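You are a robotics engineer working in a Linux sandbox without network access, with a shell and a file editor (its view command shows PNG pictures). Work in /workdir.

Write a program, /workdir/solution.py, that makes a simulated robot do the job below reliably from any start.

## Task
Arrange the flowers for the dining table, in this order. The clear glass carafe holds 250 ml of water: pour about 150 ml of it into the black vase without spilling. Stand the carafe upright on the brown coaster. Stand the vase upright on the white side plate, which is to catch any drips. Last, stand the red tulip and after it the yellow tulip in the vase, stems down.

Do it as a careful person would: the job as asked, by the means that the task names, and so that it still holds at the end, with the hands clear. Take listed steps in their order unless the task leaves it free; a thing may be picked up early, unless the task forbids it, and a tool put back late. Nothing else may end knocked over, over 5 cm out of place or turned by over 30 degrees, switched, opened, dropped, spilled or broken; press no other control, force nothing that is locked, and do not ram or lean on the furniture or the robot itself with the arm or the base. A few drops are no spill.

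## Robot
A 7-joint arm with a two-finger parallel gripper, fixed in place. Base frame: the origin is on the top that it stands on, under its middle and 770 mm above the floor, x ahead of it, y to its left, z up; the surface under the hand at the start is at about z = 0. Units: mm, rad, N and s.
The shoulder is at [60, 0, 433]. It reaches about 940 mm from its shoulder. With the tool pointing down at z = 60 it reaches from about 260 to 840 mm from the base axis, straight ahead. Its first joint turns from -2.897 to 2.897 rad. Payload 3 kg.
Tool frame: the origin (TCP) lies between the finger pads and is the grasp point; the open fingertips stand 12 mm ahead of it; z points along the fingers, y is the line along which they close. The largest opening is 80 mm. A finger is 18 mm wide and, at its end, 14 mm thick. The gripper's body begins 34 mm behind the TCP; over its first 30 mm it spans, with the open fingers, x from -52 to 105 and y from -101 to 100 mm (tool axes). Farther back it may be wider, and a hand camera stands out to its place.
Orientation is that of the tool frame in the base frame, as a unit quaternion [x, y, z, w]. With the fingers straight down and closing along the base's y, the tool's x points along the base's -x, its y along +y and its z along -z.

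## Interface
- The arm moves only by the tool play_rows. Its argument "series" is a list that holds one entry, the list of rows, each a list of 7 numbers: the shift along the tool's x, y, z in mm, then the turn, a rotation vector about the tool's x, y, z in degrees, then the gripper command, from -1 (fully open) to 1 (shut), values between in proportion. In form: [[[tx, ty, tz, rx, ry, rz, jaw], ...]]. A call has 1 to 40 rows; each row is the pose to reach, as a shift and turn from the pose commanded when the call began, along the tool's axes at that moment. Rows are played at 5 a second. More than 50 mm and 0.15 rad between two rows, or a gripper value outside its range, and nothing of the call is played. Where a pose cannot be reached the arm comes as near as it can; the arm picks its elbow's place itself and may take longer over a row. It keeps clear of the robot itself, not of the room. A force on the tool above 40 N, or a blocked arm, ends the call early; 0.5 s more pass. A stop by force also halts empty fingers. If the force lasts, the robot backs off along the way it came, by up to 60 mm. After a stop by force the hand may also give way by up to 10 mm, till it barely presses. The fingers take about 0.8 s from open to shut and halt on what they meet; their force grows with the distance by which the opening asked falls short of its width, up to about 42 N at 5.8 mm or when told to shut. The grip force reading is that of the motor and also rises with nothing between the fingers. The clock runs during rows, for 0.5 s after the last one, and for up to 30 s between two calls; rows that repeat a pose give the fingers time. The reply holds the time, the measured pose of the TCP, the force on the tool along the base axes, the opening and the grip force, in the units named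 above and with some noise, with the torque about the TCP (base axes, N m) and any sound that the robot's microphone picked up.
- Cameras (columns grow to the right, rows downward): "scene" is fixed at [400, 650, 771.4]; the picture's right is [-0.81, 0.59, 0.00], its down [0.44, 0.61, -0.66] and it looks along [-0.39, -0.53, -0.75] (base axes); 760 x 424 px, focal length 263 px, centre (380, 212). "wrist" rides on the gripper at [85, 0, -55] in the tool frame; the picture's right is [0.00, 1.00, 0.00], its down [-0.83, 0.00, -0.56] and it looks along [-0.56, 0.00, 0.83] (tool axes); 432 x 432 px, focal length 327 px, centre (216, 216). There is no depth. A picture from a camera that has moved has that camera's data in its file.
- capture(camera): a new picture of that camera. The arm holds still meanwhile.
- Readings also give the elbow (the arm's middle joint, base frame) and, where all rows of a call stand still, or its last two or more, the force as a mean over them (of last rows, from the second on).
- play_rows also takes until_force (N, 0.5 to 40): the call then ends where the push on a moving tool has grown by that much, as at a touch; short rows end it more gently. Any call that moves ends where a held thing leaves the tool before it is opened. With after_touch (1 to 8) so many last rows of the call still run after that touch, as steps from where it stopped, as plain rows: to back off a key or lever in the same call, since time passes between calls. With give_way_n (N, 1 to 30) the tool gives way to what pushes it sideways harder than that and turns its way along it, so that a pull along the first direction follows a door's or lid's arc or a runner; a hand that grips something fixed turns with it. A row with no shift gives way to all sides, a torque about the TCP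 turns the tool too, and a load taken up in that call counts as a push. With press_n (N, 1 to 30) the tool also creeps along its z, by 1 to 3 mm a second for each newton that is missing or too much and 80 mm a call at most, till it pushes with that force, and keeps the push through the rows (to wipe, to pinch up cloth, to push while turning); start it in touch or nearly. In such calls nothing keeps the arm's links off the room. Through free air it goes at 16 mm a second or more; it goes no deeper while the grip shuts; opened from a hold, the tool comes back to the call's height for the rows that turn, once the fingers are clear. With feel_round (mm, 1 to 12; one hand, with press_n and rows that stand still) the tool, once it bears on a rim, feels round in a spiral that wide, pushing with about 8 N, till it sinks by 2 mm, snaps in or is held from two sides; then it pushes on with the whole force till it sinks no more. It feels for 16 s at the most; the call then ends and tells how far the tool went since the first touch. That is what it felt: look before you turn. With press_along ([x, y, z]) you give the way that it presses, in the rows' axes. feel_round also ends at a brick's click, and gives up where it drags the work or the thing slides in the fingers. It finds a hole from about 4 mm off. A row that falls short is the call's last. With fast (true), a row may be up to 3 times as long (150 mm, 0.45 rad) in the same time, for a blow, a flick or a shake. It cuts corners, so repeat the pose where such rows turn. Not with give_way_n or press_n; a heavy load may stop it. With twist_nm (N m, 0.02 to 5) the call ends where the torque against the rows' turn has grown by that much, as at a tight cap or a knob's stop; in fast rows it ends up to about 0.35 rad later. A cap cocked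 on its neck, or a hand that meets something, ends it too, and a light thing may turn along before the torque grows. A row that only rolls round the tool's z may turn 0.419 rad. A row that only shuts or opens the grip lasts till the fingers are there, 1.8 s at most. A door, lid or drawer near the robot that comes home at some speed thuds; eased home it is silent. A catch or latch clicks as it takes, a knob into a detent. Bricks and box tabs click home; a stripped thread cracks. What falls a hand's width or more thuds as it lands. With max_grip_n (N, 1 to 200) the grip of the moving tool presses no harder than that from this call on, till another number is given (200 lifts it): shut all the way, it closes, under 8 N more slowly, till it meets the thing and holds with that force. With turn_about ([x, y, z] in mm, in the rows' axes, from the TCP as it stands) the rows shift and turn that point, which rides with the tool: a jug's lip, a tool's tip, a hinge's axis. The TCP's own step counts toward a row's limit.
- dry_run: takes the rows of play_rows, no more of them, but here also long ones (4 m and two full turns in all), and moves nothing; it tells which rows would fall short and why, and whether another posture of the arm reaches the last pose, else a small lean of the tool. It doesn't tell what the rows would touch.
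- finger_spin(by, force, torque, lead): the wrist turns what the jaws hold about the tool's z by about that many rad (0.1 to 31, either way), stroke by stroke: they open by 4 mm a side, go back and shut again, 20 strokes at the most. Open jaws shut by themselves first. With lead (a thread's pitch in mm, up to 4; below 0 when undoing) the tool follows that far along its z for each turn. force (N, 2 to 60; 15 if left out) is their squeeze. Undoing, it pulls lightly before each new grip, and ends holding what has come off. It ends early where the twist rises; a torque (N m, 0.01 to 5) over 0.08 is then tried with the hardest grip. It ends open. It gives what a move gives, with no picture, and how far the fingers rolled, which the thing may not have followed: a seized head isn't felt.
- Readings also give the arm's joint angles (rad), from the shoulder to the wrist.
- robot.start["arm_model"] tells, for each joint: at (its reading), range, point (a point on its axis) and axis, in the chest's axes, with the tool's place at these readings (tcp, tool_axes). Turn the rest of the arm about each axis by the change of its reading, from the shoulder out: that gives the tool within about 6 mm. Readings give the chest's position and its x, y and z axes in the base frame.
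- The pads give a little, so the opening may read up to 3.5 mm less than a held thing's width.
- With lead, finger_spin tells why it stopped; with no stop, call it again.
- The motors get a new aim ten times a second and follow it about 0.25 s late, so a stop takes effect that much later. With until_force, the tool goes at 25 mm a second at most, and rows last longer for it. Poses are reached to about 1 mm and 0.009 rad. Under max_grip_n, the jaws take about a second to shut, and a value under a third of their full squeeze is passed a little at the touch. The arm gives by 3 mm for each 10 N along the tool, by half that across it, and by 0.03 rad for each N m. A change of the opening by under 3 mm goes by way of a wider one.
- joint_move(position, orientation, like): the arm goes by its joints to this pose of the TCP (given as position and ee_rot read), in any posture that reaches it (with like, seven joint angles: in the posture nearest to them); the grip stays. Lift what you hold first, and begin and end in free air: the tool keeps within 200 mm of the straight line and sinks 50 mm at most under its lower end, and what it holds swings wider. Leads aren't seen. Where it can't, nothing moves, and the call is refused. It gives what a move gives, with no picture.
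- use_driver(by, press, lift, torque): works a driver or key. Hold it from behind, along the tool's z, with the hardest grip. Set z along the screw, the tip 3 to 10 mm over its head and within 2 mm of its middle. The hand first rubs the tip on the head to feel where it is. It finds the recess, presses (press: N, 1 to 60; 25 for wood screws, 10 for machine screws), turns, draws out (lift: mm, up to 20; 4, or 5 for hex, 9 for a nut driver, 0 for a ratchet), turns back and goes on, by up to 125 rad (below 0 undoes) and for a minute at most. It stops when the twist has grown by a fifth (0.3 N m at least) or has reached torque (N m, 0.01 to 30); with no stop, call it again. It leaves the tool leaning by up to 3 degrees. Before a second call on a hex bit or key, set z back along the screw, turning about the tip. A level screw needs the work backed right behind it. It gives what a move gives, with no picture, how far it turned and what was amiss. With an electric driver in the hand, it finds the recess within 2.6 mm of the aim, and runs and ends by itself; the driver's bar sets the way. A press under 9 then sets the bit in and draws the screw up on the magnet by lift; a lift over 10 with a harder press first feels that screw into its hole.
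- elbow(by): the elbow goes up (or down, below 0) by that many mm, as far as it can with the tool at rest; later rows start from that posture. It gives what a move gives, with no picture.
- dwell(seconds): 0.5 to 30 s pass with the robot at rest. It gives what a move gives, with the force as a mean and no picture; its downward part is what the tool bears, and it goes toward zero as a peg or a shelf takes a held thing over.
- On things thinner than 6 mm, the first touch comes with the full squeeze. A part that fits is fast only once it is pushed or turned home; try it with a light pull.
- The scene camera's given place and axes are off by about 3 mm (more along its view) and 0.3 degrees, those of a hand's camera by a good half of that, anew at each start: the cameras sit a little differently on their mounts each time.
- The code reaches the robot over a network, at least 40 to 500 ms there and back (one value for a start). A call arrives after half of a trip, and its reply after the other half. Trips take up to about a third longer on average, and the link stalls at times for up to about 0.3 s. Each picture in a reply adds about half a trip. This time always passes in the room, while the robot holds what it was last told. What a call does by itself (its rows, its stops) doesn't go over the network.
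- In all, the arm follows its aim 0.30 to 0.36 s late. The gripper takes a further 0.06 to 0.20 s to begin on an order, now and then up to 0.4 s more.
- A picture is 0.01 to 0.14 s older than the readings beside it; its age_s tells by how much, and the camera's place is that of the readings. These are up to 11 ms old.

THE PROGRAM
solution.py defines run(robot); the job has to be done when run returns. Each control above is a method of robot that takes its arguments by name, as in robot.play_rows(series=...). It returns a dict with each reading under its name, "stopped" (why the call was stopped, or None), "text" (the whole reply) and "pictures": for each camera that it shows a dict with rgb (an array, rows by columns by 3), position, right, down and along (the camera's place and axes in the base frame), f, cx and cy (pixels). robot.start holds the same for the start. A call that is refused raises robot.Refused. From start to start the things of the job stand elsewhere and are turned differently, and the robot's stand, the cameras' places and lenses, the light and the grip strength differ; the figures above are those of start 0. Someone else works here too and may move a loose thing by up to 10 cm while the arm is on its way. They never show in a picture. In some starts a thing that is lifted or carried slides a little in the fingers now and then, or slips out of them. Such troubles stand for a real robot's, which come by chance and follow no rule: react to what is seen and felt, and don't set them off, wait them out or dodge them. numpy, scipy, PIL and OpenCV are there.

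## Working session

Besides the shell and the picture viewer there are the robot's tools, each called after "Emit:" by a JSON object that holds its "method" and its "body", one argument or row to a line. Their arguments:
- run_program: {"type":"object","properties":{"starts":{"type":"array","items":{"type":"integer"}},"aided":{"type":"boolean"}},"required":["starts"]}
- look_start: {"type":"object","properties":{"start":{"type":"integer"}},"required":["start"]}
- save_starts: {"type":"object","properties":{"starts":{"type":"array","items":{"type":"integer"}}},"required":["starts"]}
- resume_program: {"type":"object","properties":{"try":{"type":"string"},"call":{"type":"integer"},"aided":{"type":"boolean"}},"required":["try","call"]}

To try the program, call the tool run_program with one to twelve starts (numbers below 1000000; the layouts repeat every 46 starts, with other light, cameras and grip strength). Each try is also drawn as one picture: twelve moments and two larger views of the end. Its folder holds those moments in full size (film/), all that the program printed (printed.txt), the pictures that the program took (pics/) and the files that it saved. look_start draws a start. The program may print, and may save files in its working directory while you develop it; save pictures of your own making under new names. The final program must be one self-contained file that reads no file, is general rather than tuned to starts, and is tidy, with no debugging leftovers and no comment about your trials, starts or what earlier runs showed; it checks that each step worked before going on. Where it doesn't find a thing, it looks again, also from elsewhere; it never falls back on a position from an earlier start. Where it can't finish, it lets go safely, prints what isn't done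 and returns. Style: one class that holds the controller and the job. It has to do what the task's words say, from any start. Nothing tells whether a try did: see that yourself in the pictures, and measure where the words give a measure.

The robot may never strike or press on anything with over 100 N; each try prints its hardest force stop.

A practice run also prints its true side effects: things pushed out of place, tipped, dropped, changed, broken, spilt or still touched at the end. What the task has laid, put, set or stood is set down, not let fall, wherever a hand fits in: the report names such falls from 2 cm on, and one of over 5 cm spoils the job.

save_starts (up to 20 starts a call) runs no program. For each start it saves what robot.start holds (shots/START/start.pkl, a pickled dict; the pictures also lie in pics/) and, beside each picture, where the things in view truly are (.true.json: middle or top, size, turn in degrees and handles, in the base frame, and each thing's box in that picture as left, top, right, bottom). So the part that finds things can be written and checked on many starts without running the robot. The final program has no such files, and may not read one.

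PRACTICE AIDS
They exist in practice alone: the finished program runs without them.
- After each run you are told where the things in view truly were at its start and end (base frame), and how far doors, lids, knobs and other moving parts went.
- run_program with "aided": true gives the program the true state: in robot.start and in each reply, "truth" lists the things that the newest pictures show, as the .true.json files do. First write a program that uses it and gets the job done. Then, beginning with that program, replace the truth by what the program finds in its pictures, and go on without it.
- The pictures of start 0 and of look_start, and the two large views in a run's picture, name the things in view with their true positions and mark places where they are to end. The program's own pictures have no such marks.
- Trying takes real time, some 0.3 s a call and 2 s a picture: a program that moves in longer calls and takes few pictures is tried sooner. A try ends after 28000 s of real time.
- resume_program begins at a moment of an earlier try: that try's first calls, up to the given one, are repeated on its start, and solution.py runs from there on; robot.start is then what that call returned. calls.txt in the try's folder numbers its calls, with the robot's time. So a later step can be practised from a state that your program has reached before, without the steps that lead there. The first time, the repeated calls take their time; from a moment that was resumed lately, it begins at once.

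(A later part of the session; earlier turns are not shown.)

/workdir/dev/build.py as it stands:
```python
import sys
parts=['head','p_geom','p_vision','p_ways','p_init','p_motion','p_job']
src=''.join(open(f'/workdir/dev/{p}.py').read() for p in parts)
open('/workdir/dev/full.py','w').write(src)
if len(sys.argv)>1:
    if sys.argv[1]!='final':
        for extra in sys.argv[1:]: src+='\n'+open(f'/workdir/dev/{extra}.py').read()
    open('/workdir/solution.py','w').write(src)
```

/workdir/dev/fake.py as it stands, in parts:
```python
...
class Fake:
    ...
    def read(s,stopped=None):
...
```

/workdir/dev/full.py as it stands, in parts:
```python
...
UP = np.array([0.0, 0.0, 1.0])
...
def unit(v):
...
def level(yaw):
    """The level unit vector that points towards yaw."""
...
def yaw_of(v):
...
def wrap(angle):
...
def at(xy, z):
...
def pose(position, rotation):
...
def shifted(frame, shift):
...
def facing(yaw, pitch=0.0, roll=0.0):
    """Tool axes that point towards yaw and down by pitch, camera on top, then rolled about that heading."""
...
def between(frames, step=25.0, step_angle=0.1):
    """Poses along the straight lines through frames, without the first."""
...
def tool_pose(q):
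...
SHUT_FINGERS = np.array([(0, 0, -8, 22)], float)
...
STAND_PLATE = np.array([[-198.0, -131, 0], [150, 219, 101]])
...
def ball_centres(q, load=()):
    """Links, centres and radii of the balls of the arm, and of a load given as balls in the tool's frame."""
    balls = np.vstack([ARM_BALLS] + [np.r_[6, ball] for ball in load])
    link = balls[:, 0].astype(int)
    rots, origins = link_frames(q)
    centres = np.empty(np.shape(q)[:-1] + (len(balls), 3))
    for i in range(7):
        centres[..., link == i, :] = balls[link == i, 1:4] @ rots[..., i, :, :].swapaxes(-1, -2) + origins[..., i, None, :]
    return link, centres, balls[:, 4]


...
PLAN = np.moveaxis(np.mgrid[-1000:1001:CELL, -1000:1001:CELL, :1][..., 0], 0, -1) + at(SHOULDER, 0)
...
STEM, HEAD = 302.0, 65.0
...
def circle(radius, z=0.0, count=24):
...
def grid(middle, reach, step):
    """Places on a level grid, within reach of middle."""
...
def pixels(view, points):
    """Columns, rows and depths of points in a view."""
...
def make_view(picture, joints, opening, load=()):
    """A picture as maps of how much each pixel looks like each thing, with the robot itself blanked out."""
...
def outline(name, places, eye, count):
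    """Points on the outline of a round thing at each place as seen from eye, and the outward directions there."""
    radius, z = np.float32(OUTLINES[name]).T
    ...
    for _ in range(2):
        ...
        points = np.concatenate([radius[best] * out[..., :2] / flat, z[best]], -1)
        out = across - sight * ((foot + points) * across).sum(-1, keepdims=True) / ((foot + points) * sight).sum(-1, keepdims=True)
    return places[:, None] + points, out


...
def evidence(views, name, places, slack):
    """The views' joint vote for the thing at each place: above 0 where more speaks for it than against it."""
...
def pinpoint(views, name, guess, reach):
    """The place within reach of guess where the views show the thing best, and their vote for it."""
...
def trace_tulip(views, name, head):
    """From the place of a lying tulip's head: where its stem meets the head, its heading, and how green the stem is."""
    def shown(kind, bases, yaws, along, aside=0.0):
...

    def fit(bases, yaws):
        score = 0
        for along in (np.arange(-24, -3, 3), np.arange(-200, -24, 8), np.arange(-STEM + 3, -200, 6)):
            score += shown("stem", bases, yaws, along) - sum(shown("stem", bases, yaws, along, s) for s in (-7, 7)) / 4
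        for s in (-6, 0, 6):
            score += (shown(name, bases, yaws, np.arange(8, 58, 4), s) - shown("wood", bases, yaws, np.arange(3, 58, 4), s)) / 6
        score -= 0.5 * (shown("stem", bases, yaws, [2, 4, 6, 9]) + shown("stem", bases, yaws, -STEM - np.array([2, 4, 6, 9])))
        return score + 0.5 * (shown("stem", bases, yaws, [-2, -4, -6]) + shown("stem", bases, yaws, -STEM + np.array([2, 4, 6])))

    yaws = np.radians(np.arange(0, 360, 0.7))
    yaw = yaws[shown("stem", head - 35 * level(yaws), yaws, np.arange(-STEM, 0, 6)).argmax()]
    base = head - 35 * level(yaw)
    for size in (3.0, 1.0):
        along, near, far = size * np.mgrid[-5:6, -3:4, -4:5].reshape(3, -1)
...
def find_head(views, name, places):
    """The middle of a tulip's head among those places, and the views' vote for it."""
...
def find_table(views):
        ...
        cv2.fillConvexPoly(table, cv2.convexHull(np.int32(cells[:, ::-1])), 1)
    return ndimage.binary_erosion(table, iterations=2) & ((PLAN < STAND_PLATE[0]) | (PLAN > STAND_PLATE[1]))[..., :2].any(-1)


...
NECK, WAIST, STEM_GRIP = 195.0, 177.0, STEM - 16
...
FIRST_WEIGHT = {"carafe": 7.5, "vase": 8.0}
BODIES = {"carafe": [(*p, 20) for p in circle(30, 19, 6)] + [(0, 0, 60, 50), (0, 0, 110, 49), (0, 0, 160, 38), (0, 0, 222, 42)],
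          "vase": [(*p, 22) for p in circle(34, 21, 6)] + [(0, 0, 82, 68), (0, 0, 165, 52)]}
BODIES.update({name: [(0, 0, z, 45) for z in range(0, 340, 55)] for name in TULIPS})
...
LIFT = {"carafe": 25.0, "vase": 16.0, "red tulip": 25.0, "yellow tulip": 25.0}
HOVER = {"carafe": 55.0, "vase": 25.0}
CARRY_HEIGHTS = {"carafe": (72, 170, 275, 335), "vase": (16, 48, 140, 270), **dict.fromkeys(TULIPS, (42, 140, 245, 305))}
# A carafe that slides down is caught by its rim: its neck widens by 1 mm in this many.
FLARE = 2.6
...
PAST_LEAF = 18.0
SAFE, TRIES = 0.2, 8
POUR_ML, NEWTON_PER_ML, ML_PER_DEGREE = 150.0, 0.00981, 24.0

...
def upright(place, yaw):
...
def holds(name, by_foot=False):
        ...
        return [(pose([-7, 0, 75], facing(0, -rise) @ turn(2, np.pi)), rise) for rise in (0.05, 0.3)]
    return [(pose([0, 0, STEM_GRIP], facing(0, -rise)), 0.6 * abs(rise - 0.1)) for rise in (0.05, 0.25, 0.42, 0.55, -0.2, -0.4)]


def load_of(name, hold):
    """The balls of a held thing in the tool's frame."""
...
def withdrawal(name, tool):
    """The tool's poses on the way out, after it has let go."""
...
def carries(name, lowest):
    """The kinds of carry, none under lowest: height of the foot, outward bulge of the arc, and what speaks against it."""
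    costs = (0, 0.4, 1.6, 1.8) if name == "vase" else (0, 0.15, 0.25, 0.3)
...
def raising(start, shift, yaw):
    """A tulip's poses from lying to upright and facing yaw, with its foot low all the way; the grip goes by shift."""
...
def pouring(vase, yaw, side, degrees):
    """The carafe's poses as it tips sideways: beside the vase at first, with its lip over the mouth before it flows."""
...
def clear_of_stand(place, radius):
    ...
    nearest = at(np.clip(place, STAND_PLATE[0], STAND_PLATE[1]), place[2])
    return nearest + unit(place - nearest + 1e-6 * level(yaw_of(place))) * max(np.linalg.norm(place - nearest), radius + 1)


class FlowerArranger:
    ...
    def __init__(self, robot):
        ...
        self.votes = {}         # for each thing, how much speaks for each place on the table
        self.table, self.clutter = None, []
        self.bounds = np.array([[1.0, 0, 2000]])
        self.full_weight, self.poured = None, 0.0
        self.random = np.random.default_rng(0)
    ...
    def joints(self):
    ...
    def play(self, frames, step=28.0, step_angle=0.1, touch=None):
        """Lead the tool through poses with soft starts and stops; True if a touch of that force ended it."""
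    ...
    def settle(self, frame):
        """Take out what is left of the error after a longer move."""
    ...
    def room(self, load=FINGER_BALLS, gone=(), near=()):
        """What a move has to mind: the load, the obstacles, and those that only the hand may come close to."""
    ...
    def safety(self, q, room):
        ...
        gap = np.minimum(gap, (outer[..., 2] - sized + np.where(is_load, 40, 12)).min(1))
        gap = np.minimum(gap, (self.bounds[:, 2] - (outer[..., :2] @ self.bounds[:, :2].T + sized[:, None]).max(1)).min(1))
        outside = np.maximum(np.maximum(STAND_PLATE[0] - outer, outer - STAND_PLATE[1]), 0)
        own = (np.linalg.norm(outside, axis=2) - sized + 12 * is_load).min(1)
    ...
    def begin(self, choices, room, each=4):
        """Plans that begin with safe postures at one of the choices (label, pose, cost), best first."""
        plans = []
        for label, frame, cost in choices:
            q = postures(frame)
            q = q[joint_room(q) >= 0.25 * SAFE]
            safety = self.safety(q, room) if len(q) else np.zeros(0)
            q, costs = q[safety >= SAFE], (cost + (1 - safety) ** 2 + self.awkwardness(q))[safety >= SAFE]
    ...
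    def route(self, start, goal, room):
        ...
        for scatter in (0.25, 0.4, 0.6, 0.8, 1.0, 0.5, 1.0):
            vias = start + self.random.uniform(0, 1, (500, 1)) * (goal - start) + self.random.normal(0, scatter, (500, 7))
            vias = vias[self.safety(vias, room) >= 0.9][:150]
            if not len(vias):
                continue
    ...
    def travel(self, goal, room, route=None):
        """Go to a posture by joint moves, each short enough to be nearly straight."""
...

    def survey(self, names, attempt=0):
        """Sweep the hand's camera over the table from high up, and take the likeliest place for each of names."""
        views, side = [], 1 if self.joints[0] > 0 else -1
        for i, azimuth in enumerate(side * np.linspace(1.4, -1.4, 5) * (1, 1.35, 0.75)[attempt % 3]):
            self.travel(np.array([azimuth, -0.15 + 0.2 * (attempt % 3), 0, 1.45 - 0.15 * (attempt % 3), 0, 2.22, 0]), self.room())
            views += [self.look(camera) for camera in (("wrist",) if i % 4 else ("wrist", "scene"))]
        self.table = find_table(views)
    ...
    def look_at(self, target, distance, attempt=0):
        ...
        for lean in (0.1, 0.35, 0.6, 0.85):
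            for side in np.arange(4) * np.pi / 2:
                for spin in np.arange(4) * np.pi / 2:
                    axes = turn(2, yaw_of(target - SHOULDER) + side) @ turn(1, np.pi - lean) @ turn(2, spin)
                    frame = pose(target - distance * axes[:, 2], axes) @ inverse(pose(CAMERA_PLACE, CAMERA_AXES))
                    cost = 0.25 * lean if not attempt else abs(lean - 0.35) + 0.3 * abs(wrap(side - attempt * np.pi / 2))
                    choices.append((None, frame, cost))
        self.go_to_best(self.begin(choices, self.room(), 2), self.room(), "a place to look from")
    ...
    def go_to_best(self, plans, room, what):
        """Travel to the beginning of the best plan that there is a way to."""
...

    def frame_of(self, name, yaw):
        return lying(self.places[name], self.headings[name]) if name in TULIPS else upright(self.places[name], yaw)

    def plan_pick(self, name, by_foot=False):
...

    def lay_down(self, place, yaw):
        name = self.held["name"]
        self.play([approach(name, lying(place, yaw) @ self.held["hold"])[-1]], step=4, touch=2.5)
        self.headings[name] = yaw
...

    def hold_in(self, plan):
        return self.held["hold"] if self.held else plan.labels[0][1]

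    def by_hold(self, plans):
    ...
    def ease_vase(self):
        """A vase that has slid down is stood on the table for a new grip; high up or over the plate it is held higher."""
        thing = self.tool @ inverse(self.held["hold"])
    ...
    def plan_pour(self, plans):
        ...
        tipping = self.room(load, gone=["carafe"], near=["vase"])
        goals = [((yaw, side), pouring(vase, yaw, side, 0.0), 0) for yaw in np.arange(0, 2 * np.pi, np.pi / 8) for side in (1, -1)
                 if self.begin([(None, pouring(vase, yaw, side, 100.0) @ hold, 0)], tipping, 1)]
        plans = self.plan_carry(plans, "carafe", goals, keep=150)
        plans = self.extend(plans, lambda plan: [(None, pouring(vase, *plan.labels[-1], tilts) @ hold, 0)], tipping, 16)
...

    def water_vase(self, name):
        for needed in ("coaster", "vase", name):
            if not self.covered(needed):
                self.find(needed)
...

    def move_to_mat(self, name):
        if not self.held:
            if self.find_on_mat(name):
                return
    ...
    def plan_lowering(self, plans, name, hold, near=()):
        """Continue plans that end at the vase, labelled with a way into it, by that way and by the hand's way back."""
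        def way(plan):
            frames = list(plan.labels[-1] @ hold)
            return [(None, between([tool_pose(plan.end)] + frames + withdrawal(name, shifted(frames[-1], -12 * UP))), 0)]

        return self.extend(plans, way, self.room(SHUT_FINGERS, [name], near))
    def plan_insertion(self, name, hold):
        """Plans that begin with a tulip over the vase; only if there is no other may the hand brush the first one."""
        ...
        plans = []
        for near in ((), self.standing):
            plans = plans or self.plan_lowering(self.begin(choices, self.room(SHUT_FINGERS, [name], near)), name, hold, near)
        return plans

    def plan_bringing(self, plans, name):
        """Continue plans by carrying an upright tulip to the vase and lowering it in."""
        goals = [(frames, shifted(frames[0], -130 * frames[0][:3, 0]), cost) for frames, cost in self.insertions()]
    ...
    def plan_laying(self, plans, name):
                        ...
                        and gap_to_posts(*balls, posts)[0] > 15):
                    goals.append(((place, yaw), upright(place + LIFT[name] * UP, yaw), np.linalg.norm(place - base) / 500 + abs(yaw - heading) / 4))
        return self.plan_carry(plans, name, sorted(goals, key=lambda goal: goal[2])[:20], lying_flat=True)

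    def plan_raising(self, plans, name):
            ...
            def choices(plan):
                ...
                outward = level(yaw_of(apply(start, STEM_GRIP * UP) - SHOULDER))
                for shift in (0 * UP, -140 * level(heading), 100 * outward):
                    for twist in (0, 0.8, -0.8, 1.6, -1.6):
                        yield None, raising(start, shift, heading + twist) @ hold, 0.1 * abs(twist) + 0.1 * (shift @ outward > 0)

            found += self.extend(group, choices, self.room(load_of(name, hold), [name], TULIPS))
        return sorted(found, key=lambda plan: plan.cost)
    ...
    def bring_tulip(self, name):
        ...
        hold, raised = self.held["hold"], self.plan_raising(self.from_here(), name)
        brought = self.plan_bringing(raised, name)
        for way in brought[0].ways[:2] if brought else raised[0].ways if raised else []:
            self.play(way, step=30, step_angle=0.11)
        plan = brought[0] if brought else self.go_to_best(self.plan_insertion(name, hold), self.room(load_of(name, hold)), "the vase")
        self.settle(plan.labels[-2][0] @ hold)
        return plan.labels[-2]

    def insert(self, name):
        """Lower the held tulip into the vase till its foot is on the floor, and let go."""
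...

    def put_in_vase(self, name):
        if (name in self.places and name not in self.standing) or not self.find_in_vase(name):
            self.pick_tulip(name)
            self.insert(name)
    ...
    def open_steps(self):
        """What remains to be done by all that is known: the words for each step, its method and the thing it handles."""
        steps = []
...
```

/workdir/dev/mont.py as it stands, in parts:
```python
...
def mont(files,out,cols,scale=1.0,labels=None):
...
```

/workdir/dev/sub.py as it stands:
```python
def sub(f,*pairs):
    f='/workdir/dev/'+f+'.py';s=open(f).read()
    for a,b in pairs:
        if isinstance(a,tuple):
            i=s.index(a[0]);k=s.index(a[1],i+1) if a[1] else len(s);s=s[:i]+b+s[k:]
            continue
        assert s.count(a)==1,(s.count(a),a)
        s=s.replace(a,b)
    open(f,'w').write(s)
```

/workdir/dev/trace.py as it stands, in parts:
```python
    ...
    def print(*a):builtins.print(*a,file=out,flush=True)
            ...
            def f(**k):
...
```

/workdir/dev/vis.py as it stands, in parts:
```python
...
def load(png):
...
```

```bash
cd /workdir/dev; cp full.py full_v24.py; cat > /tmp/ed.py <<'EOF'
from sub import sub
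sub('p_geom',
('''        centres[..., link == i, :] = balls[link == i, 1:4] @ rots[..., i, :, :].swapaxes(-1, -2) + origins[..., i, None, :]
''','''        turned = balls[link == i, 1:4] @ rots[..., i, :, :].swapaxes(-1, -2)
        centres[..., link == i, :] = turned + origins[..., i, None, :]
'''))
sub('p_vision',
('''        out = across - sight * ((foot + points) * across).sum(-1, keepdims=True) / ((foot + points) * sight).sum(-1, keepdims=True)
''','''        rays = foot + points
        out = across - sight * (rays * across).sum(-1, keepdims=True) / (rays * sight).sum(-1, keepdims=True)
'''),
(('    def fit(bases, yaws):','    yaws = np.radians(np.arange(0, 360, 0.7))'),'''    def fit(bases, yaws):
        def strip(kind, along, aside=0.0):
            return shown(kind, bases, yaws, along, aside)

        score, inside, beyond = 0, np.array([2, 4, 6]), np.array([2, 4, 6, 9])
        for along in (np.arange(-24, -3, 3), np.arange(-200, -24, 8), np.arange(-STEM + 3, -200, 6)):
            score += strip("stem", along) - (strip("stem", along, -7) + strip("stem", along, 7)) / 4
        for aside in (-6, 0, 6):
            score += (strip(name, np.arange(8, 58, 4), aside) - strip("wood", np.arange(3, 58, 4), aside)) / 6
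        score -= 0.5 * (strip("stem", beyond) + strip("stem", -STEM - beyond))
        return score + 0.5 * (strip("stem", -inside) + strip("stem", -STEM + inside))

'''),
('''    return ndimage.binary_erosion(table, iterations=2) & ((PLAN < STAND_PLATE[0]) | (PLAN > STAND_PLATE[1]))[..., :2].any(-1)
''','''    off_stand = ((PLAN < STAND_PLATE[0]) | (PLAN > STAND_PLATE[1]))[..., :2].any(-1)
    return ndimage.binary_erosion(table, iterations=2) & off_stand
'''))
sub('p_ways',
('''BODIES = {"carafe": [(*p, 20) for p in circle(30, 19, 6)] + [(0, 0, 60, 50), (0, 0, 110, 49), (0, 0, 160, 38), (0, 0, 222, 42)],
''','''# A carried thing as balls: centre in its frame, radius.
BODIES = {"carafe": [(*p, 20) for p in circle(30, 19, 6)]
          + [(0, 0, 60, 50), (0, 0, 110, 49), (0, 0, 160, 38), (0, 0, 222, 42)],
'''),
('''"vase": (16, 48, 140, 270), **dict.fromkeys''','''"vase": (16, 48, 140, 270),
                 **dict.fromkeys'''),
('''    return [(pose([0, 0, STEM_GRIP], facing(0, -rise)), 0.6 * abs(rise - 0.1)) for rise in''',
 '''    return [(pose([0, 0, STEM_GRIP], facing(0, -rise)), 0.6 * abs(rise - 0.1))
            for rise in'''),
('''none under lowest: height of the foot, outward bulge of the arc, and what speaks against it."""''','''none under lowest: height of the foot, outward bulge of the arc, and cost."""'''),
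('''    return nearest + unit(place - nearest + 1e-6 * level(yaw_of(place))) * max(np.linalg.norm(place - nearest), radius + 1)
''','''    outward = place - nearest + 1e-6 * level(yaw_of(place))
    return nearest + unit(outward) * max(np.linalg.norm(outward), radius + 1)
'''),
('''SAFE, TRIES = 0.2, 8
''','''# The least safety that a posture may have, and how often a step is begun before it is given up.
SAFE, TRIES = 0.2, 8
'''))
sub('p_motion',
('''        gap = np.minimum(gap, (self.bounds[:, 2] - (outer[..., :2] @ self.bounds[:, :2].T + sized[:, None]).max(1)).min(1))
''','''        extent = (outer[..., :2] @ self.bounds[:, :2].T + sized[:, None]).max(1)
        gap = np.minimum(gap, (self.bounds[:, 2] - extent).min(1))
'''),
('''            vias = start + self.random.uniform(0, 1, (500, 1)) * (goal - start) + self.random.normal(0, scatter, (500, 7))
''','''            vias = start + self.random.uniform(0, 1, (500, 1)) * (goal - start)
            vias += self.random.normal(0, scatter, vias.shape)
'''))
sub('p_init',
('''        self.table, self.clutter = None, []
        self.bounds = np.array([[1.0, 0, 2000]])
''','''        self.table = None       # which places of the floor plan lie on the table
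        self.clutter = []       # upright cylinders round the things that aren't part of the job
        self.bounds = np.array([[1.0, 0, 2000]])    # level directions, and how far the arm may go in each
'''))
sub('p_job',
('''        views, side = [], 1 if self.joints[0] > 0 else -1
        for i, azimuth in enumerate(side * np.linspace(1.4, -1.4, 5) * (1, 1.35, 0.75)[attempt % 3]):
            self.travel(np.array([azimuth, -0.15 + 0.2 * (attempt % 3), 0, 1.45 - 0.15 * (attempt % 3), 0, 2.22, 0]), self.room())
''','''        views, side = [], 1 if self.joints[0] > 0 else -1
        for i, azimuth in enumerate(side * np.linspace(1.4, -1.4, 5) * (1, 1.35, 0.75)[attempt]):
            self.travel(np.array([azimuth, -0.15 + 0.2 * attempt, 0, 1.45 - 0.15 * attempt, 0, 2.22, 0]), self.room())
'''),
('''    def survey(self, names, attempt=0):''','''    def survey(self, names, attempt):'''),
('''            for side in np.arange(4) * np.pi / 2:
                for spin''','''            for side in np.arange(4) * np.pi / 2:
                cost = abs(lean - 0.35) + 0.3 * abs(wrap(side - attempt * np.pi / 2)) if attempt else 0.25 * lean
                for spin'''),
('''                    cost = 0.25 * lean if not attempt else abs(lean - 0.35) + 0.3 * abs(wrap(side - attempt * np.pi / 2))
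''',''),
('''"""A vase that has slid down is stood on the table for a new grip; high up or over the plate it is held higher."""''',
 '''"""Stand a vase that has slid on the table for a new grip; high up or over the plate, hold it higher."""'''),
('''for yaw in np.arange(0, 2 * np.pi, np.pi / 8) for side in (1, -1)
                 if self.begin''','''
                 for yaw in np.arange(0, 2 * np.pi, np.pi / 8) for side in (1, -1)
                 if self.begin'''),
('''pouring(vase, yaw, side, 0.0), 0) \n''','''pouring(vase, yaw, side, 0.0), 0)\n'''),
('''            return [(None, between([tool_pose(plan.end)] + frames + withdrawal(name, shifted(frames[-1], -12 * UP))), 0)]
''','''            way_back = withdrawal(name, shifted(frames[-1], -12 * UP))
            return [(None, between([tool_pose(plan.end)] + frames + way_back), 0)]
'''),
('''        plans = []
        for near in ((), self.standing):
            plans = plans or self.plan_lowering(self.begin(choices, self.room(SHUT_FINGERS, [name], near)), name, hold, near)
        return plans
''','''        for near in ((), self.standing):
            plans = self.plan_lowering(self.begin(choices, self.room(SHUT_FINGERS, [name], near)), name, hold, near)
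            if plans:
                break
        return plans
'''),
('''                    goals.append(((place, yaw), upright(place + LIFT[name] * UP, yaw), np.linalg.norm(place - base) / 500 + abs(yaw - heading) / 4))
''','''                    cost = np.linalg.norm(place - base) / 500 + abs(yaw - heading) / 4
                    goals.append(((place, yaw), upright(place + LIFT[name] * UP, yaw), cost))
'''),
('''                for shift in (0 * UP, -140 * level(heading), 100 * outward):
                    for twist in (0, 0.8, -0.8, 1.6, -1.6):
                        yield None, raising(start, shift, heading + twist) @ hold, 0.1 * abs(twist) + 0.1 * (shift @ outward > 0)
''','''                for shift in (0 * UP, -140 * level(heading), 100 * outward):
                    for twist in (0, 0.8, -0.8, 1.6, -1.6):
                        cost = 0.1 * abs(twist) + 0.1 * (shift @ outward > 0)
                        yield None, raising(start, shift, heading + twist) @ hold, cost
'''),
(('''        brought = self.plan_bringing(raised, name)
''','''        self.settle(plan.labels[-2][0] @ hold)'''),'''        brought = self.plan_bringing(raised, name)
        for plan in (brought or raised)[:1]:
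            for way in plan.ways[:2]:
                self.play(way, step=30, step_angle=0.11)
        if not brought:
            plan = self.go_to_best(self.plan_insertion(name, hold), self.room(load_of(name, hold)), "the vase")
'''),
('''"""What remains to be done by all that is known: the words for each step, its method and the thing it handles."""''',
 '''"""What remains to be done by all that is known: for each step its words, its method and its thing."""'''),
('''    def water_vase(self, name):
''','''    def water_vase(self, name):
        """Pick the carafe up and pour; it stays in the hand."""
'''),
('''    def move_to_mat(self, name):
''','''    def move_to_mat(self, name):
        """Stand the carafe or the vase on its mat, and see that it stands there."""
'''),
('''    def put_in_vase(self, name):
''','''    def put_in_vase(self, name):
        """Stand a tulip in the vase unless it is there already, and see that it stands there."""
'''),
('''    def lay_down(self, place, yaw):
''','''    def lay_down(self, place, yaw):
        """Lower the held tulip onto the table, and let go."""
'''),
('''    def hold_in(self, plan):
''','''    def hold_in(self, plan):
        """The hold that a plan counts on."""
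'''),
('''    def frame_of(self, name, yaw):
''','''    def frame_of(self, name, yaw):
        """A thing's frame where it is now; that of a round thing may face any yaw."""
'''),
)
EOF
python3 -c "import sys;sys.path.insert(0,'.');exec(open('/tmp/ed.py').read())"; awk 'length>120{print FILENAME":"FNR": "$0}' head.py p_geom.py p_vision.py p_ways.py p_init.py p_motion.py p_job.py; python3 build.py; diff full_v24.py full.py | grep -c .; cat fake.py | head -100
```

```text
150
import os;os.environ['OMP_NUM_THREADS']='1';os.environ['OPENBLAS_NUM_THREADS']='1'
import sys,json,pickle,time,io,contextlib,glob;sys.path.insert(0,'dev')
from data import *
from full import *
import full
def layout(s):
    lst=[t for f in ('scene','wrist') for t in json.load(open(f'shots/{s}/pics/000_{f}.true.json'))['things']]
    for f in glob.glob(f'runs/00[89]_start{s}/log.pkl'):lst+=[t for l in pickle.load(open(f,'rb')) for t in l['truth']]
    T=truth(lst);pl=[t['centre'] for t in lst if 'succ' in t['name'] and 'centre' in t]
    return T,pl[:1],np.array(pickle.load(open(f'shots/{s}/start.pkl','rb'))['joint angles'])
class Fake:
    class Refused(Exception):pass
    def __init__(s,q):s.q=q;s.w=80;s.t=0;s.calls=0;s.start=s.read()
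    def read(s,stopped=None):
        T=tool_pose(s.q);s.calls+=1
        return {'position':T[:3,3],'ee_rot':Rotation.from_matrix(T[:3,:3]).as_quat(),'joint angles':s.q,'gripper_width':s.w,'stopped':stopped}
    def play_rows(s,series,**k):
        T=tool_pose(s.q);R=np.array(series[0]);assert len(R)<=40
        d=np.diff(np.r_[np.zeros((1,7)),R],axis=0);assert np.linalg.norm(d[:,:3],axis=1).max()<=50,'long row'
        rr=Rotation.from_rotvec(np.r_[np.zeros((1,3)),R[:,3:6]],degrees=True);assert (rr[:-1].inv()*rr[1:]).magnitude().max()<=0.15,'long turn'
        for r in R:
            G=T@pose(r[:3],Rotation.from_rotvec(r[3:6],degrees=True).as_matrix());s.t+=.2
            q=s.q[None]
            for _ in range(4):q,m=step_towards(q,G[None])
            if m[0]>0.01 or joint_room(q[0])<0:return s.read('short')
            s.q=q[0]
        s.t+=.5;return s.read()
    def joint_move(s,position,orientation,like):s.q=np.array(like);s.t+=3;return s.read()
class Job(FlowerArranger):
    def look(s,*c):s.robot.t+=.3;s.pics+=1
    def survey(s,names,attempt=0):
        s.asked=names
        side=1 if s.joints[0]>0 else -1
        for a in side*np.linspace(1.4,-1.4,5):s.travel(np.array([a,-.15,0,1.45,0,2.22,0]),s.room())
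        for n in THINGS:
            if n in TULIPS:
                a,b=s.T[n.split()[0]];s.places[n]=at(b,0);s.headings[n]=yaw_of(b-a)
            else:s.places[n]=at(s.T[n],0)
        pts=np.array([p[:2] for p in s.places.values()]+[s.T[n][0] for n in('red','yellow')]+[SHOULDER[:2]]);m=np.zeros(PLAN.shape[:2],np.uint8)
        cv2.fillConvexPoly(m,cv2.convexHull(np.int32(((pts-PLAN[0,0,:2])/CELL)[:,::-1])),1);s.table=ndimage.binary_dilation(m,iterations=5)&((PLAN<STAND_PLATE[0])|(PLAN>STAND_PLATE[1]))[...,:2].any(-1)
        s.clutter=[(p[0],p[1],115,0,250) for p in s.plant]
        outward, corners = circle(1, count=16)[:, :2], np.array([SHOULDER, *s.places.values()])[:, :2]
        s.bounds = np.c_[outward, (corners @ outward.T).max(0) + 430]
    def locate(s,*a,**k):return True
    def sighting(s,v,n,r):return s.places[n],s.headings.get(n,0),1
    def watch(s,*a):s.pics+=1;return []
    def balance(s):pass
    def set_down(s,p):s.release(p)
    def lower(s,frame,force):s.play([frame]);return 0
    def find_in_vase(s,n):
        s.look_at(s.places["vase"]+260*UP,400);d=s.places[n]-s.places['vase'];s.places[n]=s.places['vase']+95*level(yaw_of(d))+320*UP;return True
    def weigh(s,t):
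        s.robot.t+=t
        if s.held and s.held['name']=='carafe':s.out=max(s.out,22*(np.degrees(np.arccos(np.clip((s.tool@inverse(s.held['hold']))[2,2],-1,1)))-88))
        return 7.5-s.out*NEWTON_PER_ML
    def set_opening(s,w,rows=2):
        n=s.target;s.robot.w=w if w else np.mean(GRIPPED_WIDTH[n]);s.reading=s.robot.read()
    def pick_up(s,n,*a,**k):s.target=n;super().pick_up(n,*a,**k)
    def go_to_best(s,plans,room,what):
        p=super().go_to_best(plans,room,what)
        if 'look' not in what:s.log.append(f"{what.split()[1][:4]} {p.cost:.2f}")
        return p
    def plan_bringing(s,plans,name):
        r=super().plan_bringing(plans,name)
        if s.held:s.log.append(f"[chain {r[0].cost:.2f}]" if r else '[none]')
        return r
    def travel(s,goal,room,route=None):
        if s.held and s.held['name'] in TULIPS:
            w=[s.joints]+(route or s.route(s.joints,goal,room));q=np.concatenate([np.linspace(a,b,20) for a,b in zip(w,w[1:])]);F=tool_pose(q)@inverse(s.held['hold'])
            s.log.append(f"[{np.degrees(np.arccos(np.clip(F[0,2,2],-1,1))):.0f}/{np.degrees(np.arccos(F[:,2,2].min())):.0f} out{-F[:,2,0].min():.1f} L{np.linalg.norm(np.diff(w,axis=0),axis=1).sum():.1f}]")
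        return super().travel(goal,room,route)
    def play(s,frames,*a,**k):
        if s.held and s.held['name'] in POSTS and len(frames)>8:s.log.append(f"h{max((f@inverse(s.held['hold']))[2,3] for f in frames[2:-4]):.0f}")
        return super().play(frames,*a,**k)
def one(s,jit=0):
    T,plant,q=layout(s);r=Fake(q);j=Job(r);j.T=T;j.plant=plant;j.out=0;j.log=[];j.pics=0;t0=time.time()
    o=io.StringIO()
    with contextlib.redirect_stdout(o):j.run()
    lines=[l for l in o.getvalue().splitlines() if not l.startswith(('tilt','poured'))]
    return f'{s:2d} {time.time()-t0:4.0f}s sim {r.t:3.0f}s calls {r.calls} pics {j.pics} '+' '.join([x for x in j.log if x[0]=='['])+' | '+' | '.join(dict.fromkeys(lines))[:260]
def terms(j,q,room):
    load,posts,near_posts=room;q=np.atleast_2d(q)
    link,centres,radii=ball_centres(q,load);is_load=(np.arange(len(link))>=len(ARM_BALLS))[link>=2]
    outer,sized,arm=centres[:,link>=2],radii[link>=2],(link>=2)&(link<6)
    outside=np.maximum(np.maximum(STAND_PLATE[0]-outer,outer-STAND_PLATE[1]),0)
    D=dict(posts=gap_to_posts(outer,sized,posts)/50,near=gap_to_posts(centres[:,arm],radii[arm],near_posts)/50,floor=(outer[...,2]-sized+np.where(is_load,40,12)).min(1)/50,
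      bounds=(j.bounds[:,2]-(outer[...,:2]@j.bounds[:,:2].T+sized[:,None]).max(1)).min(1)/50,plate=(np.linalg.norm(outside,axis=2)-sized+12*is_load).min(1)/40,
      sposts=gap_to_posts(outer,sized,STAND_POSTS)/40,self1=gap_between(centres,radii,link>=5,link<=2)/40,self2=gap_between(centres,radii,link==6,(link==3)|(np.arange(len(link))==13))/40,joint=joint_room(q)/.25)
    return {k:round(float(v.min()),2) for k,v in D.items() if v.min()<1}
def setup(s):
    T,plant,q=layout(s);r=Fake(q);j=Job(r);j.T=T;j.plant=plant;j.out=0;j.log=[];j.pics=0;j.survey(THINGS);return j
if __name__=='__main__':
    from multiprocessing import Pool
    S=[int(a) for a in sys.argv[1:]] or range(36)
    with Pool(2) as p:
        for l in p.imap(one,S):print(l,flush=True)
```

```bash
cd /workdir/dev; cat > /tmp/ed.py <<'EOF'
from sub import sub
sub('p_job',
(('''        for plan in (brought or raised)[:1]:
''','''        self.settle(plan.labels[-2][0] @ hold)'''),'''        if brought:
            plan = brought[0]
            for way in plan.ways[:2]:
                self.play(way, step=30, step_angle=0.11)
        else:
            if raised:
                self.play(raised[0].ways[0], step=30, step_angle=0.11)
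            plan = self.go_to_best(self.plan_insertion(name, hold), self.room(load_of(name, hold)), "the vase")
'''))
EOF
python3 -c "import sys;sys.path.insert(0,'.');exec(open('/tmp/ed.py').read())"; python3 build.py; cd ..; python3 - <<'EOF'
import sys,pickle,numpy as np
sys.path.insert(0,'dev')
import full,full_v24
L=pickle.load(open('runs/023_start13/log.pkl','rb'))
for k,n in ((30,'red tulip'),(37,'yellow tulip'),(56,'yellow tulip')):
    l=L[k];out=[]
    for m in (full,full_v24):
        v=m.make_view(l['pic'],l['q'],l['width']);h,_=m.find_head([v],n,m.grid(m.at(l['places'][n],18),100,4));out.append(m.trace_tulip([v],n,h))
    print(out)
for k in (0,2):
    print([m.pinpoint([m.make_view(L[k+7]['pic'],L[k+7]['q'],80)],'coaster',L[k+7]['places']['coaster'],60) for m in (full,full_v24)])
EOF
timeout 500 python3 dev/fake.py 0 3 4 8 12 33
```

```text
[(array([ 507.8526045, -406.0488221,    0.       ]), np.float64(5.409024836479196), 0.9997928843778723), (array([ 507.8526045, -406.0488221,    0.       ]), np.float64(5.409024836479196), 0.9997928843778723)]
[(array([ 430.97591424, -486.76415777,    0.        ]), np.float64(5.400939600790639), 1.0), (array([ 430.97591424, -486.76415777,    0.        ]), np.float64(5.400939600790639), 1.0)]
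[(array([142.26618178, 552.34290226,   0.        ]), np.float64(5.425134129446638), 1.0), (array([142.26618178, 552.34290226,   0.        ]), np.float64(5.425134129446638), 1.0)]
[(array([512.85152557, 338.62960846,   0.        ]), np.float64(0.9481075477600098)), (array([512.85152557, 338.62960846,   0.        ]), np.float64(0.9481075477600098))]
[(array([452.85153198, 338.62960815,   0.        ]), np.float64(0.0)), (array([452.85153198, 338.62960815,   0.        ]), np.float64(0.0))]
 0   21s sim 331s calls 97 pics 34 [chain 0.55] [chain 0.90] | all done
 3   16s sim 298s calls 89 pics 34 [none] [88/88 out1.0 L3.0] [chain 0.71] | all done
 4   29s sim 381s calls 126 pics 44 [chain 0.54] [chain 1.13] | all done
 8   26s sim 332s calls 99 pics 34 [chain 0.61] [chain 0.91] | all done
12   15s sim 313s calls 94 pics 34 [chain 1.22] [none] [88/104 out1.0 L5.4] | all done
33   24s sim 349s calls 111 pics 39 [none] [0/27 out0.2 L2.9] [none] [0/53 out0.5 L3.4] | all done
```

```bash
cd /workdir; python3 dev/build.py final; cp solution.py dev/final_a.py; grep -n "open(\|pickle\|truth" solution.py; wc -l solution.py
```

```text
1461 solution.py
```

Emit:
{"method": "run_program", "body": {
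  "starts": [36,37,38,39,40]
}}

```text
start 36: the program ran to its end; ended at 511 s after 221 calls; force stops 0; side effects: none; picture: runs/027_start36/film.png
truly, at the start (base frame, mm): carafe middle [605.0, -185.0, 125.0], turned -112.0 degrees; vase middle [421.0, -280.0, 100.0], turned 64.0 degrees; coaster middle [347.0, -37.0, 3.0], turned 2.0 degrees; side plate top [93.0, -273.0, 6.0], turned -180.0 degrees; tulip middle [531.0, -510.0, 8.0], turned -90.0 degrees; tulip middle [531.0, -621.0, 9.0], turned -90.0 degrees
truly, at the end (base frame, mm): carafe middle [349.0, -36.0, 131.0], turned 169.0 degrees; vase middle [92.0, -272.0, 106.0], turned 64.0 degrees; coaster middle [347.0, -38.0, 3.0], turned 2.0 degrees; side plate top [93.0, -273.0, 6.0], turned -180.0 degrees; tulip middle [98.0, -250.0, 183.0], turned 119.0 degrees; vase top [92.0, -272.0, 14.0], turned 64.0 degrees; tulip middle [63.0, -266.0, 194.0], turned 108.0 degrees
poured 144 ml
all done

start 37: the program ran to its end; ended at 1011 s after 524 calls; force stops 0; side effects: none; picture: runs/027_start37/film.png
truly, at the start (base frame, mm): carafe middle [275.0, 328.0, 125.0], turned -168.0 degrees; vase middle [374.0, 150.0, 100.0], turned 76.0 degrees; coaster middle [589.0, -35.0, 3.0], turned -75.0 degrees; side plate top [716.0, 296.0, 6.0], turned 114.0 degrees; tulip middle [219.0, 460.0, 8.0], turned 90.0 degrees; tulip middle [219.0, 571.0, 9.0], turned 90.0 degrees
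truly, at the end (base frame, mm): carafe middle [298.0, 361.0, 125.0], turned -124.0 degrees; vase middle [374.0, 150.0, 100.0], turned 76.0 degrees; coaster middle [589.0, -35.0, 3.0], turned -75.0 degrees; tulip middle [219.0, 460.0, 8.0], turned 90.0 degrees; tulip middle [219.0, 571.0, 9.0], turned 90.0 degrees; side plate middle [716.0, 296.0, 10.0], turned 114.0 degrees
trying to pour 150 ml of water into the vase: the carafe has slid down in the fingers
poured 154 ml
the coaster has been moved
trying to stand the carafe on the coaster: things aren't where they were
the coaster has been moved
trying to stand the carafe on the coaster: things aren't where they were
the coaster has been moved
trying to put the carafe back: things aren't where they were
the coaster has been moved
trying to stand the carafe on the coaster: things aren't where they were
the coaster has been moved
trying to stand the carafe on the coaster: things aren't where they were
the coaster has been moved
trying to stand the carafe on the coaster: things aren't where they were
the coaster has been moved
trying to stand the carafe on the coaster: things aren't where they were
the coaster has been moved
trying to stand the carafe on the coaster: things aren't where they were
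the coaster has been moved
trying to stand the carafe on the coaster: things aren't where they were
not done: stand the carafe on the coaster; stand the vase on the plate; stand the red tulip in the vase; stand the yellow tulip in the vase

start 38: the program ran to its end; ended at 438 s after 205 calls; force stops 0; side effects: none; picture: runs/027_start38/film.png
truly, at the start (base frame, mm): carafe middle [551.0, 387.0, 125.0], turned 59.0 degrees; vase middle [271.0, 326.0, 100.0], turned 174.0 degrees; coaster middle [304.0, 661.0, 3.0], turned -152.0 degrees; side plate top [48.0, 276.0, 6.0], turned 102.0 degrees; tulip middle [481.0, 90.0, 8.0], turned -90.0 degrees; tulip middle [481.0, -21.0, 9.0], turned -90.0 degrees
truly, at the end (base frame, mm): carafe middle [301.0, 657.0, 131.0], turned 74.0 degrees; vase middle [50.0, 288.0, 106.0], turned -112.0 degrees; coaster middle [304.0, 662.0, 3.0], turned -152.0 degrees; tulip middle [30.0, 277.0, 183.0], turned -115.0 degrees; vase top [50.0, 288.0, 14.0], turned -112.0 degrees; tulip middle [54.0, 259.0, 191.0], turned -142.0 degrees
poured 137 ml
all done

start 39: the program ran to its end; ended at 533 s after 232 calls; force stops 0; side effects: none; picture: runs/027_start39/film.png
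truly, at the start (base frame, mm): carafe middle [362.0, 190.0, 125.0], turned -147.0 degrees; vase middle [634.0, 270.0, 100.0], turned 156.0 degrees; coaster middle [189.0, 328.0, 3.0], turned 57.0 degrees; side plate top [320.0, -158.0, 6.0], turned -86.0 degrees; tulip middle [736.0, 156.0, 8.0], turned -45.0 degrees; tulip middle [814.0, 78.0, 9.0], turned -45.0 degrees
truly, at the end (base frame, mm): carafe middle [188.0, 334.0, 131.0], turned 163.0 degrees; vase middle [318.0, -164.0, 106.0], turned 86.0 degrees; coaster middle [190.0, 328.0, 3.0], turned 58.0 degrees; tulip middle [297.0, -172.0, 183.0], turned -108.0 degrees; tulip middle [330.0, -191.0, 195.0], turned -128.0 degrees
poured 149 ml
all done

start 40: the program ran to its end; ended at 452 s after 211 calls; force stops 0; side effects: none; picture: runs/027_start40/film.png
truly, at the start (base frame, mm): carafe middle [576.0, -156.0, 125.0], turned 177.0 degrees; vase middle [446.0, -5.0, 100.0], turned -6.0 degrees; coaster middle [593.0, 149.0, 3.0], turned -113.0 degrees; side plate top [268.0, 190.0, 6.0], turned -20.0 degrees; tulip middle [404.0, -347.0, 8.0], turned -135.0 degrees; tulip middle [326.0, -425.0, 9.0], turned -135.0 degrees
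truly, at the end (base frame, mm): carafe middle [595.0, 144.0, 131.0], turned -146.0 degrees; vase middle [267.0, 189.0, 106.0], turned -36.0 degrees; coaster middle [593.0, 150.0, 3.0], turned -113.0 degrees; side plate top [268.0, 190.0, 6.0], turned -20.0 degrees; tulip middle [250.0, 170.0, 183.0], turned -101.0 degrees; vase top [267.0, 189.0, 14.0], turned -36.0 degrees; tulip middle [246.0, 197.0, 184.0], turned -129.0 degrees
poured 145 ml
all done
```

```bash
cd /workdir; ls runs/027_start37/pics | wc -l; ls runs/027_start37/pics | head -70 | tr '\n' ' '; cat runs/027_start37/pics/$(ls runs/027_start37/pics | grep json | head -1) | head -c 900; sed -n 1,3p runs/027_start37/calls.txt; ls runs/027_start37
```

```text
190
000_scene.json 000_scene.png 000_wrist.json 000_wrist.png 002_wrist.json 002_wrist.png 003_scene.json 003_scene.png 005_wrist.json 005_wrist.png 008_wrist.json 008_wrist.png 010_wrist.json 010_wrist.png 013_wrist.json 013_wrist.png 014_scene.json 014_scene.png 018_wrist.json 018_wrist.png 020_wrist.json 020_wrist.png 023_wrist.json 023_wrist.png 027_scene.json 027_scene.png 028_wrist.json 028_wrist.png 030_wrist.json 030_wrist.png 035_scene.json 035_scene.png 037_scene.json 037_scene.png 064_wrist.json 064_wrist.png 067_wrist.json 067_wrist.png 069_wrist.json 069_wrist.png 073_scene.json 073_scene.png 074_wrist.json 074_wrist.png 076_wrist.json 076_wrist.png 097_scene.json 097_scene.png 099_scene.json 099_scene.png 119_scene.json 119_scene.png 148_scene.json 148_scene.png 150_scene.json 150_scene.png 151_scene.json 151_scene.png 153_scene.json 153_scene.png 174_wrist.json 174_wrist.png 178_wrist.json 178_wrist.png 182_scene.json 182_scene.png 183_wrist.json 183_wrist.png 185_wrist.json 185_wrist.png {"position": [50.0, 500.0, 611.5], "right":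 [-0.941, -0.3384, 0.0], "down": [-0.2907, 0.8083, -0.512], "along": [0.1733, -0.4818, -0.859], "f": 227.3, "cx": 380.0, "cy": 212.0, "age_s": 0.112}1 2.5 s joint_move
2 2.7 s capture
3 3.1 s capture
calls.txt
film
film.png
pics
printed.txt
solution.py
```

View /workdir/runs/027_start37/film.png

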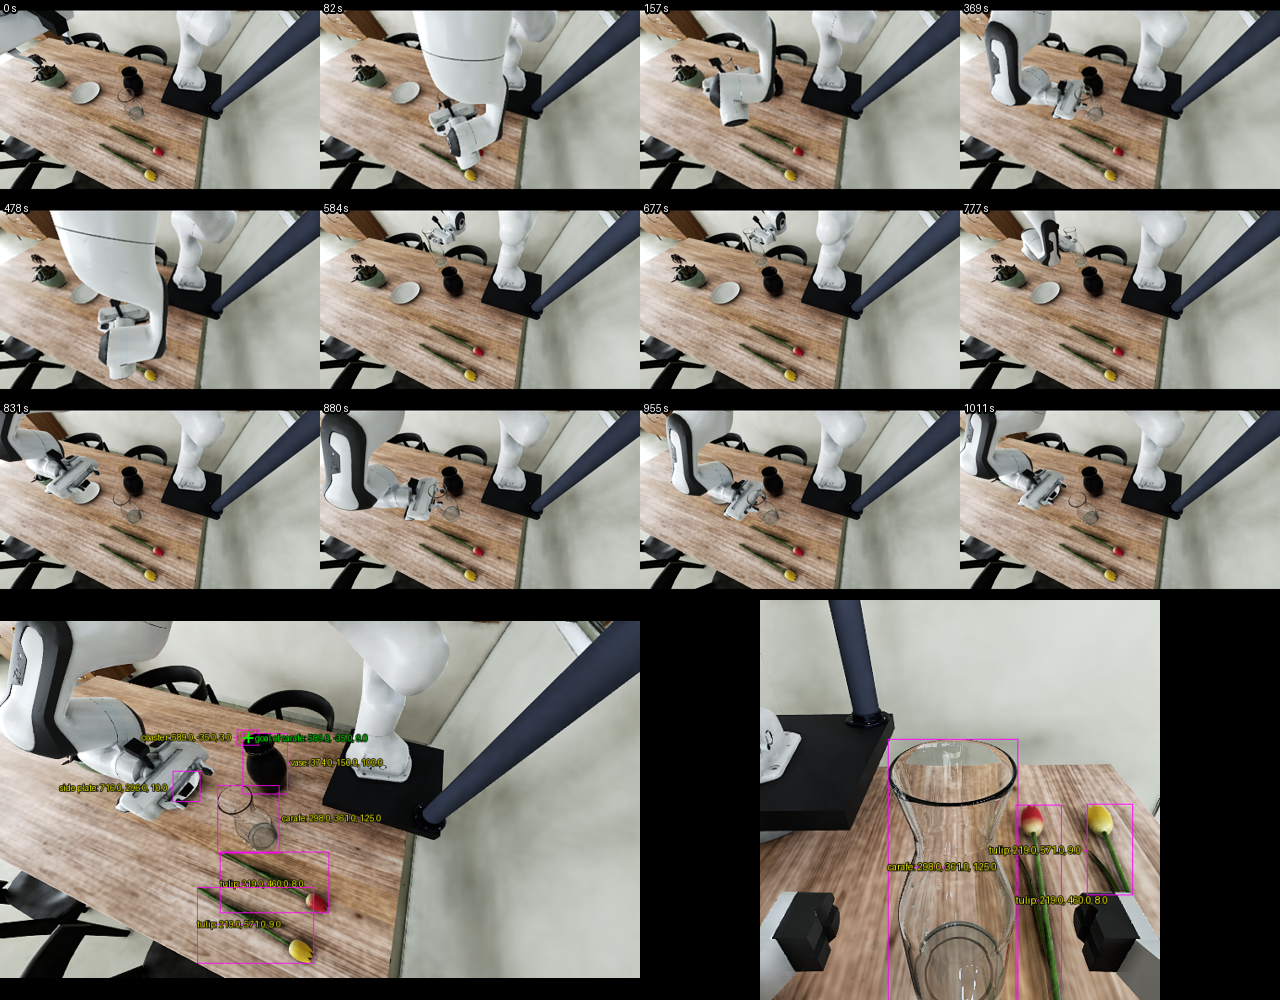

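```bash
cd /workdir; python3 - <<'EOF'
import sys,json,numpy as np,cv2
sys.path.insert(0,'dev')
from full import *;from mont import mont
from PIL import Image
ims=[];labs=[]
for n in (3,148,150,151,153,182):
    p=json.load(open(f'runs/027_start37/pics/{n:03d}_scene.json'));p['rgb']=np.array(Image.open(f'runs/027_start37/pics/{n:03d}_scene.png').convert('RGB'))
    v=make_view(p,np.array([-1.4,-.15,0,1.45,0,2.22,0]),80)
    P=np.array([589.,-35,0]);here=evidence([v],'coaster',grid(P,8,4),8);f,vote=pinpoint([v],'coaster',P,125)
    print(n,here.max().round(2),here.all(),f.round(),vote)
    im=p['rgb'].copy();im=cv2.resize(im[100:200,230:370],None,fx=4,fy=4,interpolation=cv2.INTER_CUBIC)
    for q,c in((P,(0,255,0)),(f,(255,0,255))):
        u,w,_=pixels(v,q+circle(50,6))
        for a,b in zip(u,w):cv2.circle(im,(int((a+.5-230)*4),int((b+.5-100)*4)),1,c,-1)
    ims.append(im);labs.append(str(n))
mont(ims,'dev/m.png',3,0.8,labs)
EOF
```

```text
3 -0.06 True [597. -49.   0.] 0.3805774402618408
148 -0.12 True [715. -71.   0.] -0.11688126853881499
150 -0.08 True [638.  -5.   0.] -0.00948127374707386
151 -0.09 True [637.  -6.   0.] -0.00369589760252155
153 -0.03 True [598. -49.   0.] 0.41757965087890625
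182 -0.03 True [597. -49.   0.] 0.43080018043518065
```

View /workdir/dev/m.png

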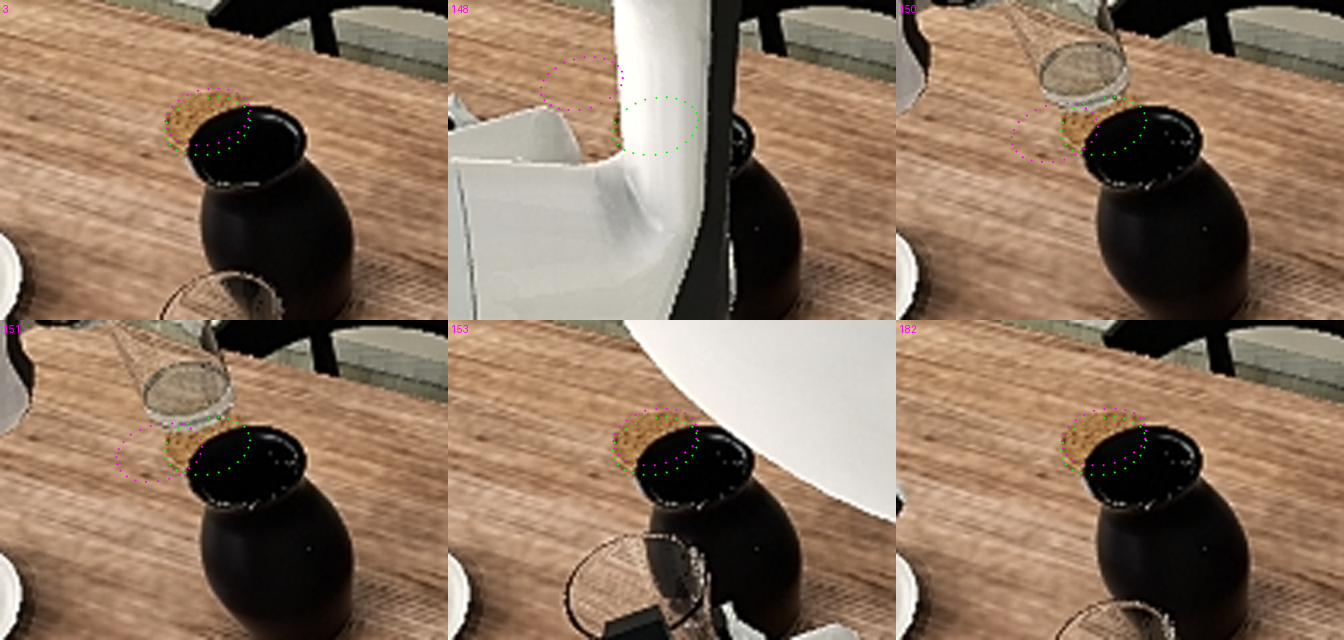

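```bash
cd /workdir; sed -i "s/for k,v in S\[l\['n'\]-1\].items()})/for k,v in S[l['n']-1].items() if not hasattr(FlowerArranger,k)})/" dev/t9.py; timeout 560 python3 dev/t9.py
```

```text
014_start11 n68 scr1 
014_start14 n61 scr0 
023_start15 n84 scr1 
014_start5 n61 scr0 
014_start6 n61 scr7 
014_start9 n61 scr0 carafe#152 here0.14 v0.59 d17multiprocessing.pool.RemoteTraceback: 
"""
Traceback (most recent call last):
  File "/workdir/dev/t9.py", line 6, in one
    L=pickle.load(open(r+'/log.pkl','rb'));S=pickle.load(open(r+'/snaps.pkl','rb'));out=[];n=0;scr=0
                                             ~~~~~~~~~~~^^^^^^^^^^^^^^^^^^^^^^^^^^^
EOFError: Ran out of input
"""

The above exception was the direct cause of the following exception:

Traceback (most recent call last):
  File "/workdir/dev/t9.py", line 24, in <module>
    for l in p.imap(one,best.values()):print(l,flush=True)
             ~~~~~~^^^^^^^^^^^^^^^^^^^
EOFError: Ran out of input
```

```bash
cd /workdir; sed -i "s/        r=r\[:-10\]/        if os.path.getsize(r)<1e5:continue\n        r=r[:-10]/" dev/t9.py; timeout 560 python3 dev/t9.py 2>&1 | tail -40
```

```text
014_start11 n68 scr1 
014_start14 n61 scr0 
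023_start15 n84 scr1 
014_start5 n61 scr0 
014_start6 n61 scr7 
014_start9 n61 scr0 carafe#152 here0.14 v0.59 d17
multiprocessing.pool.RemoteTraceback: 
"""
Traceback (most recent call last):
  File "/workdir/dev/t9.py", line 6, in one
    L=pickle.load(open(r+'/log.pkl','rb'));S=pickle.load(open(r+'/snaps.pkl','rb'));out=[];n=0;scr=0
                                             ~~~~~~~~~~~^^^^^^^^^^^^^^^^^^^^^^^^^^^
EOFError: Ran out of input
"""

The above exception was the direct cause of the following exception:

Traceback (most recent call last):
  File "/workdir/dev/t9.py", line 25, in <module>
    for l in p.imap(one,best.values()):print(l,flush=True)
             ~~~~~~^^^^^^^^^^^^^^^^^^^
EOFError: Ran out of input
```

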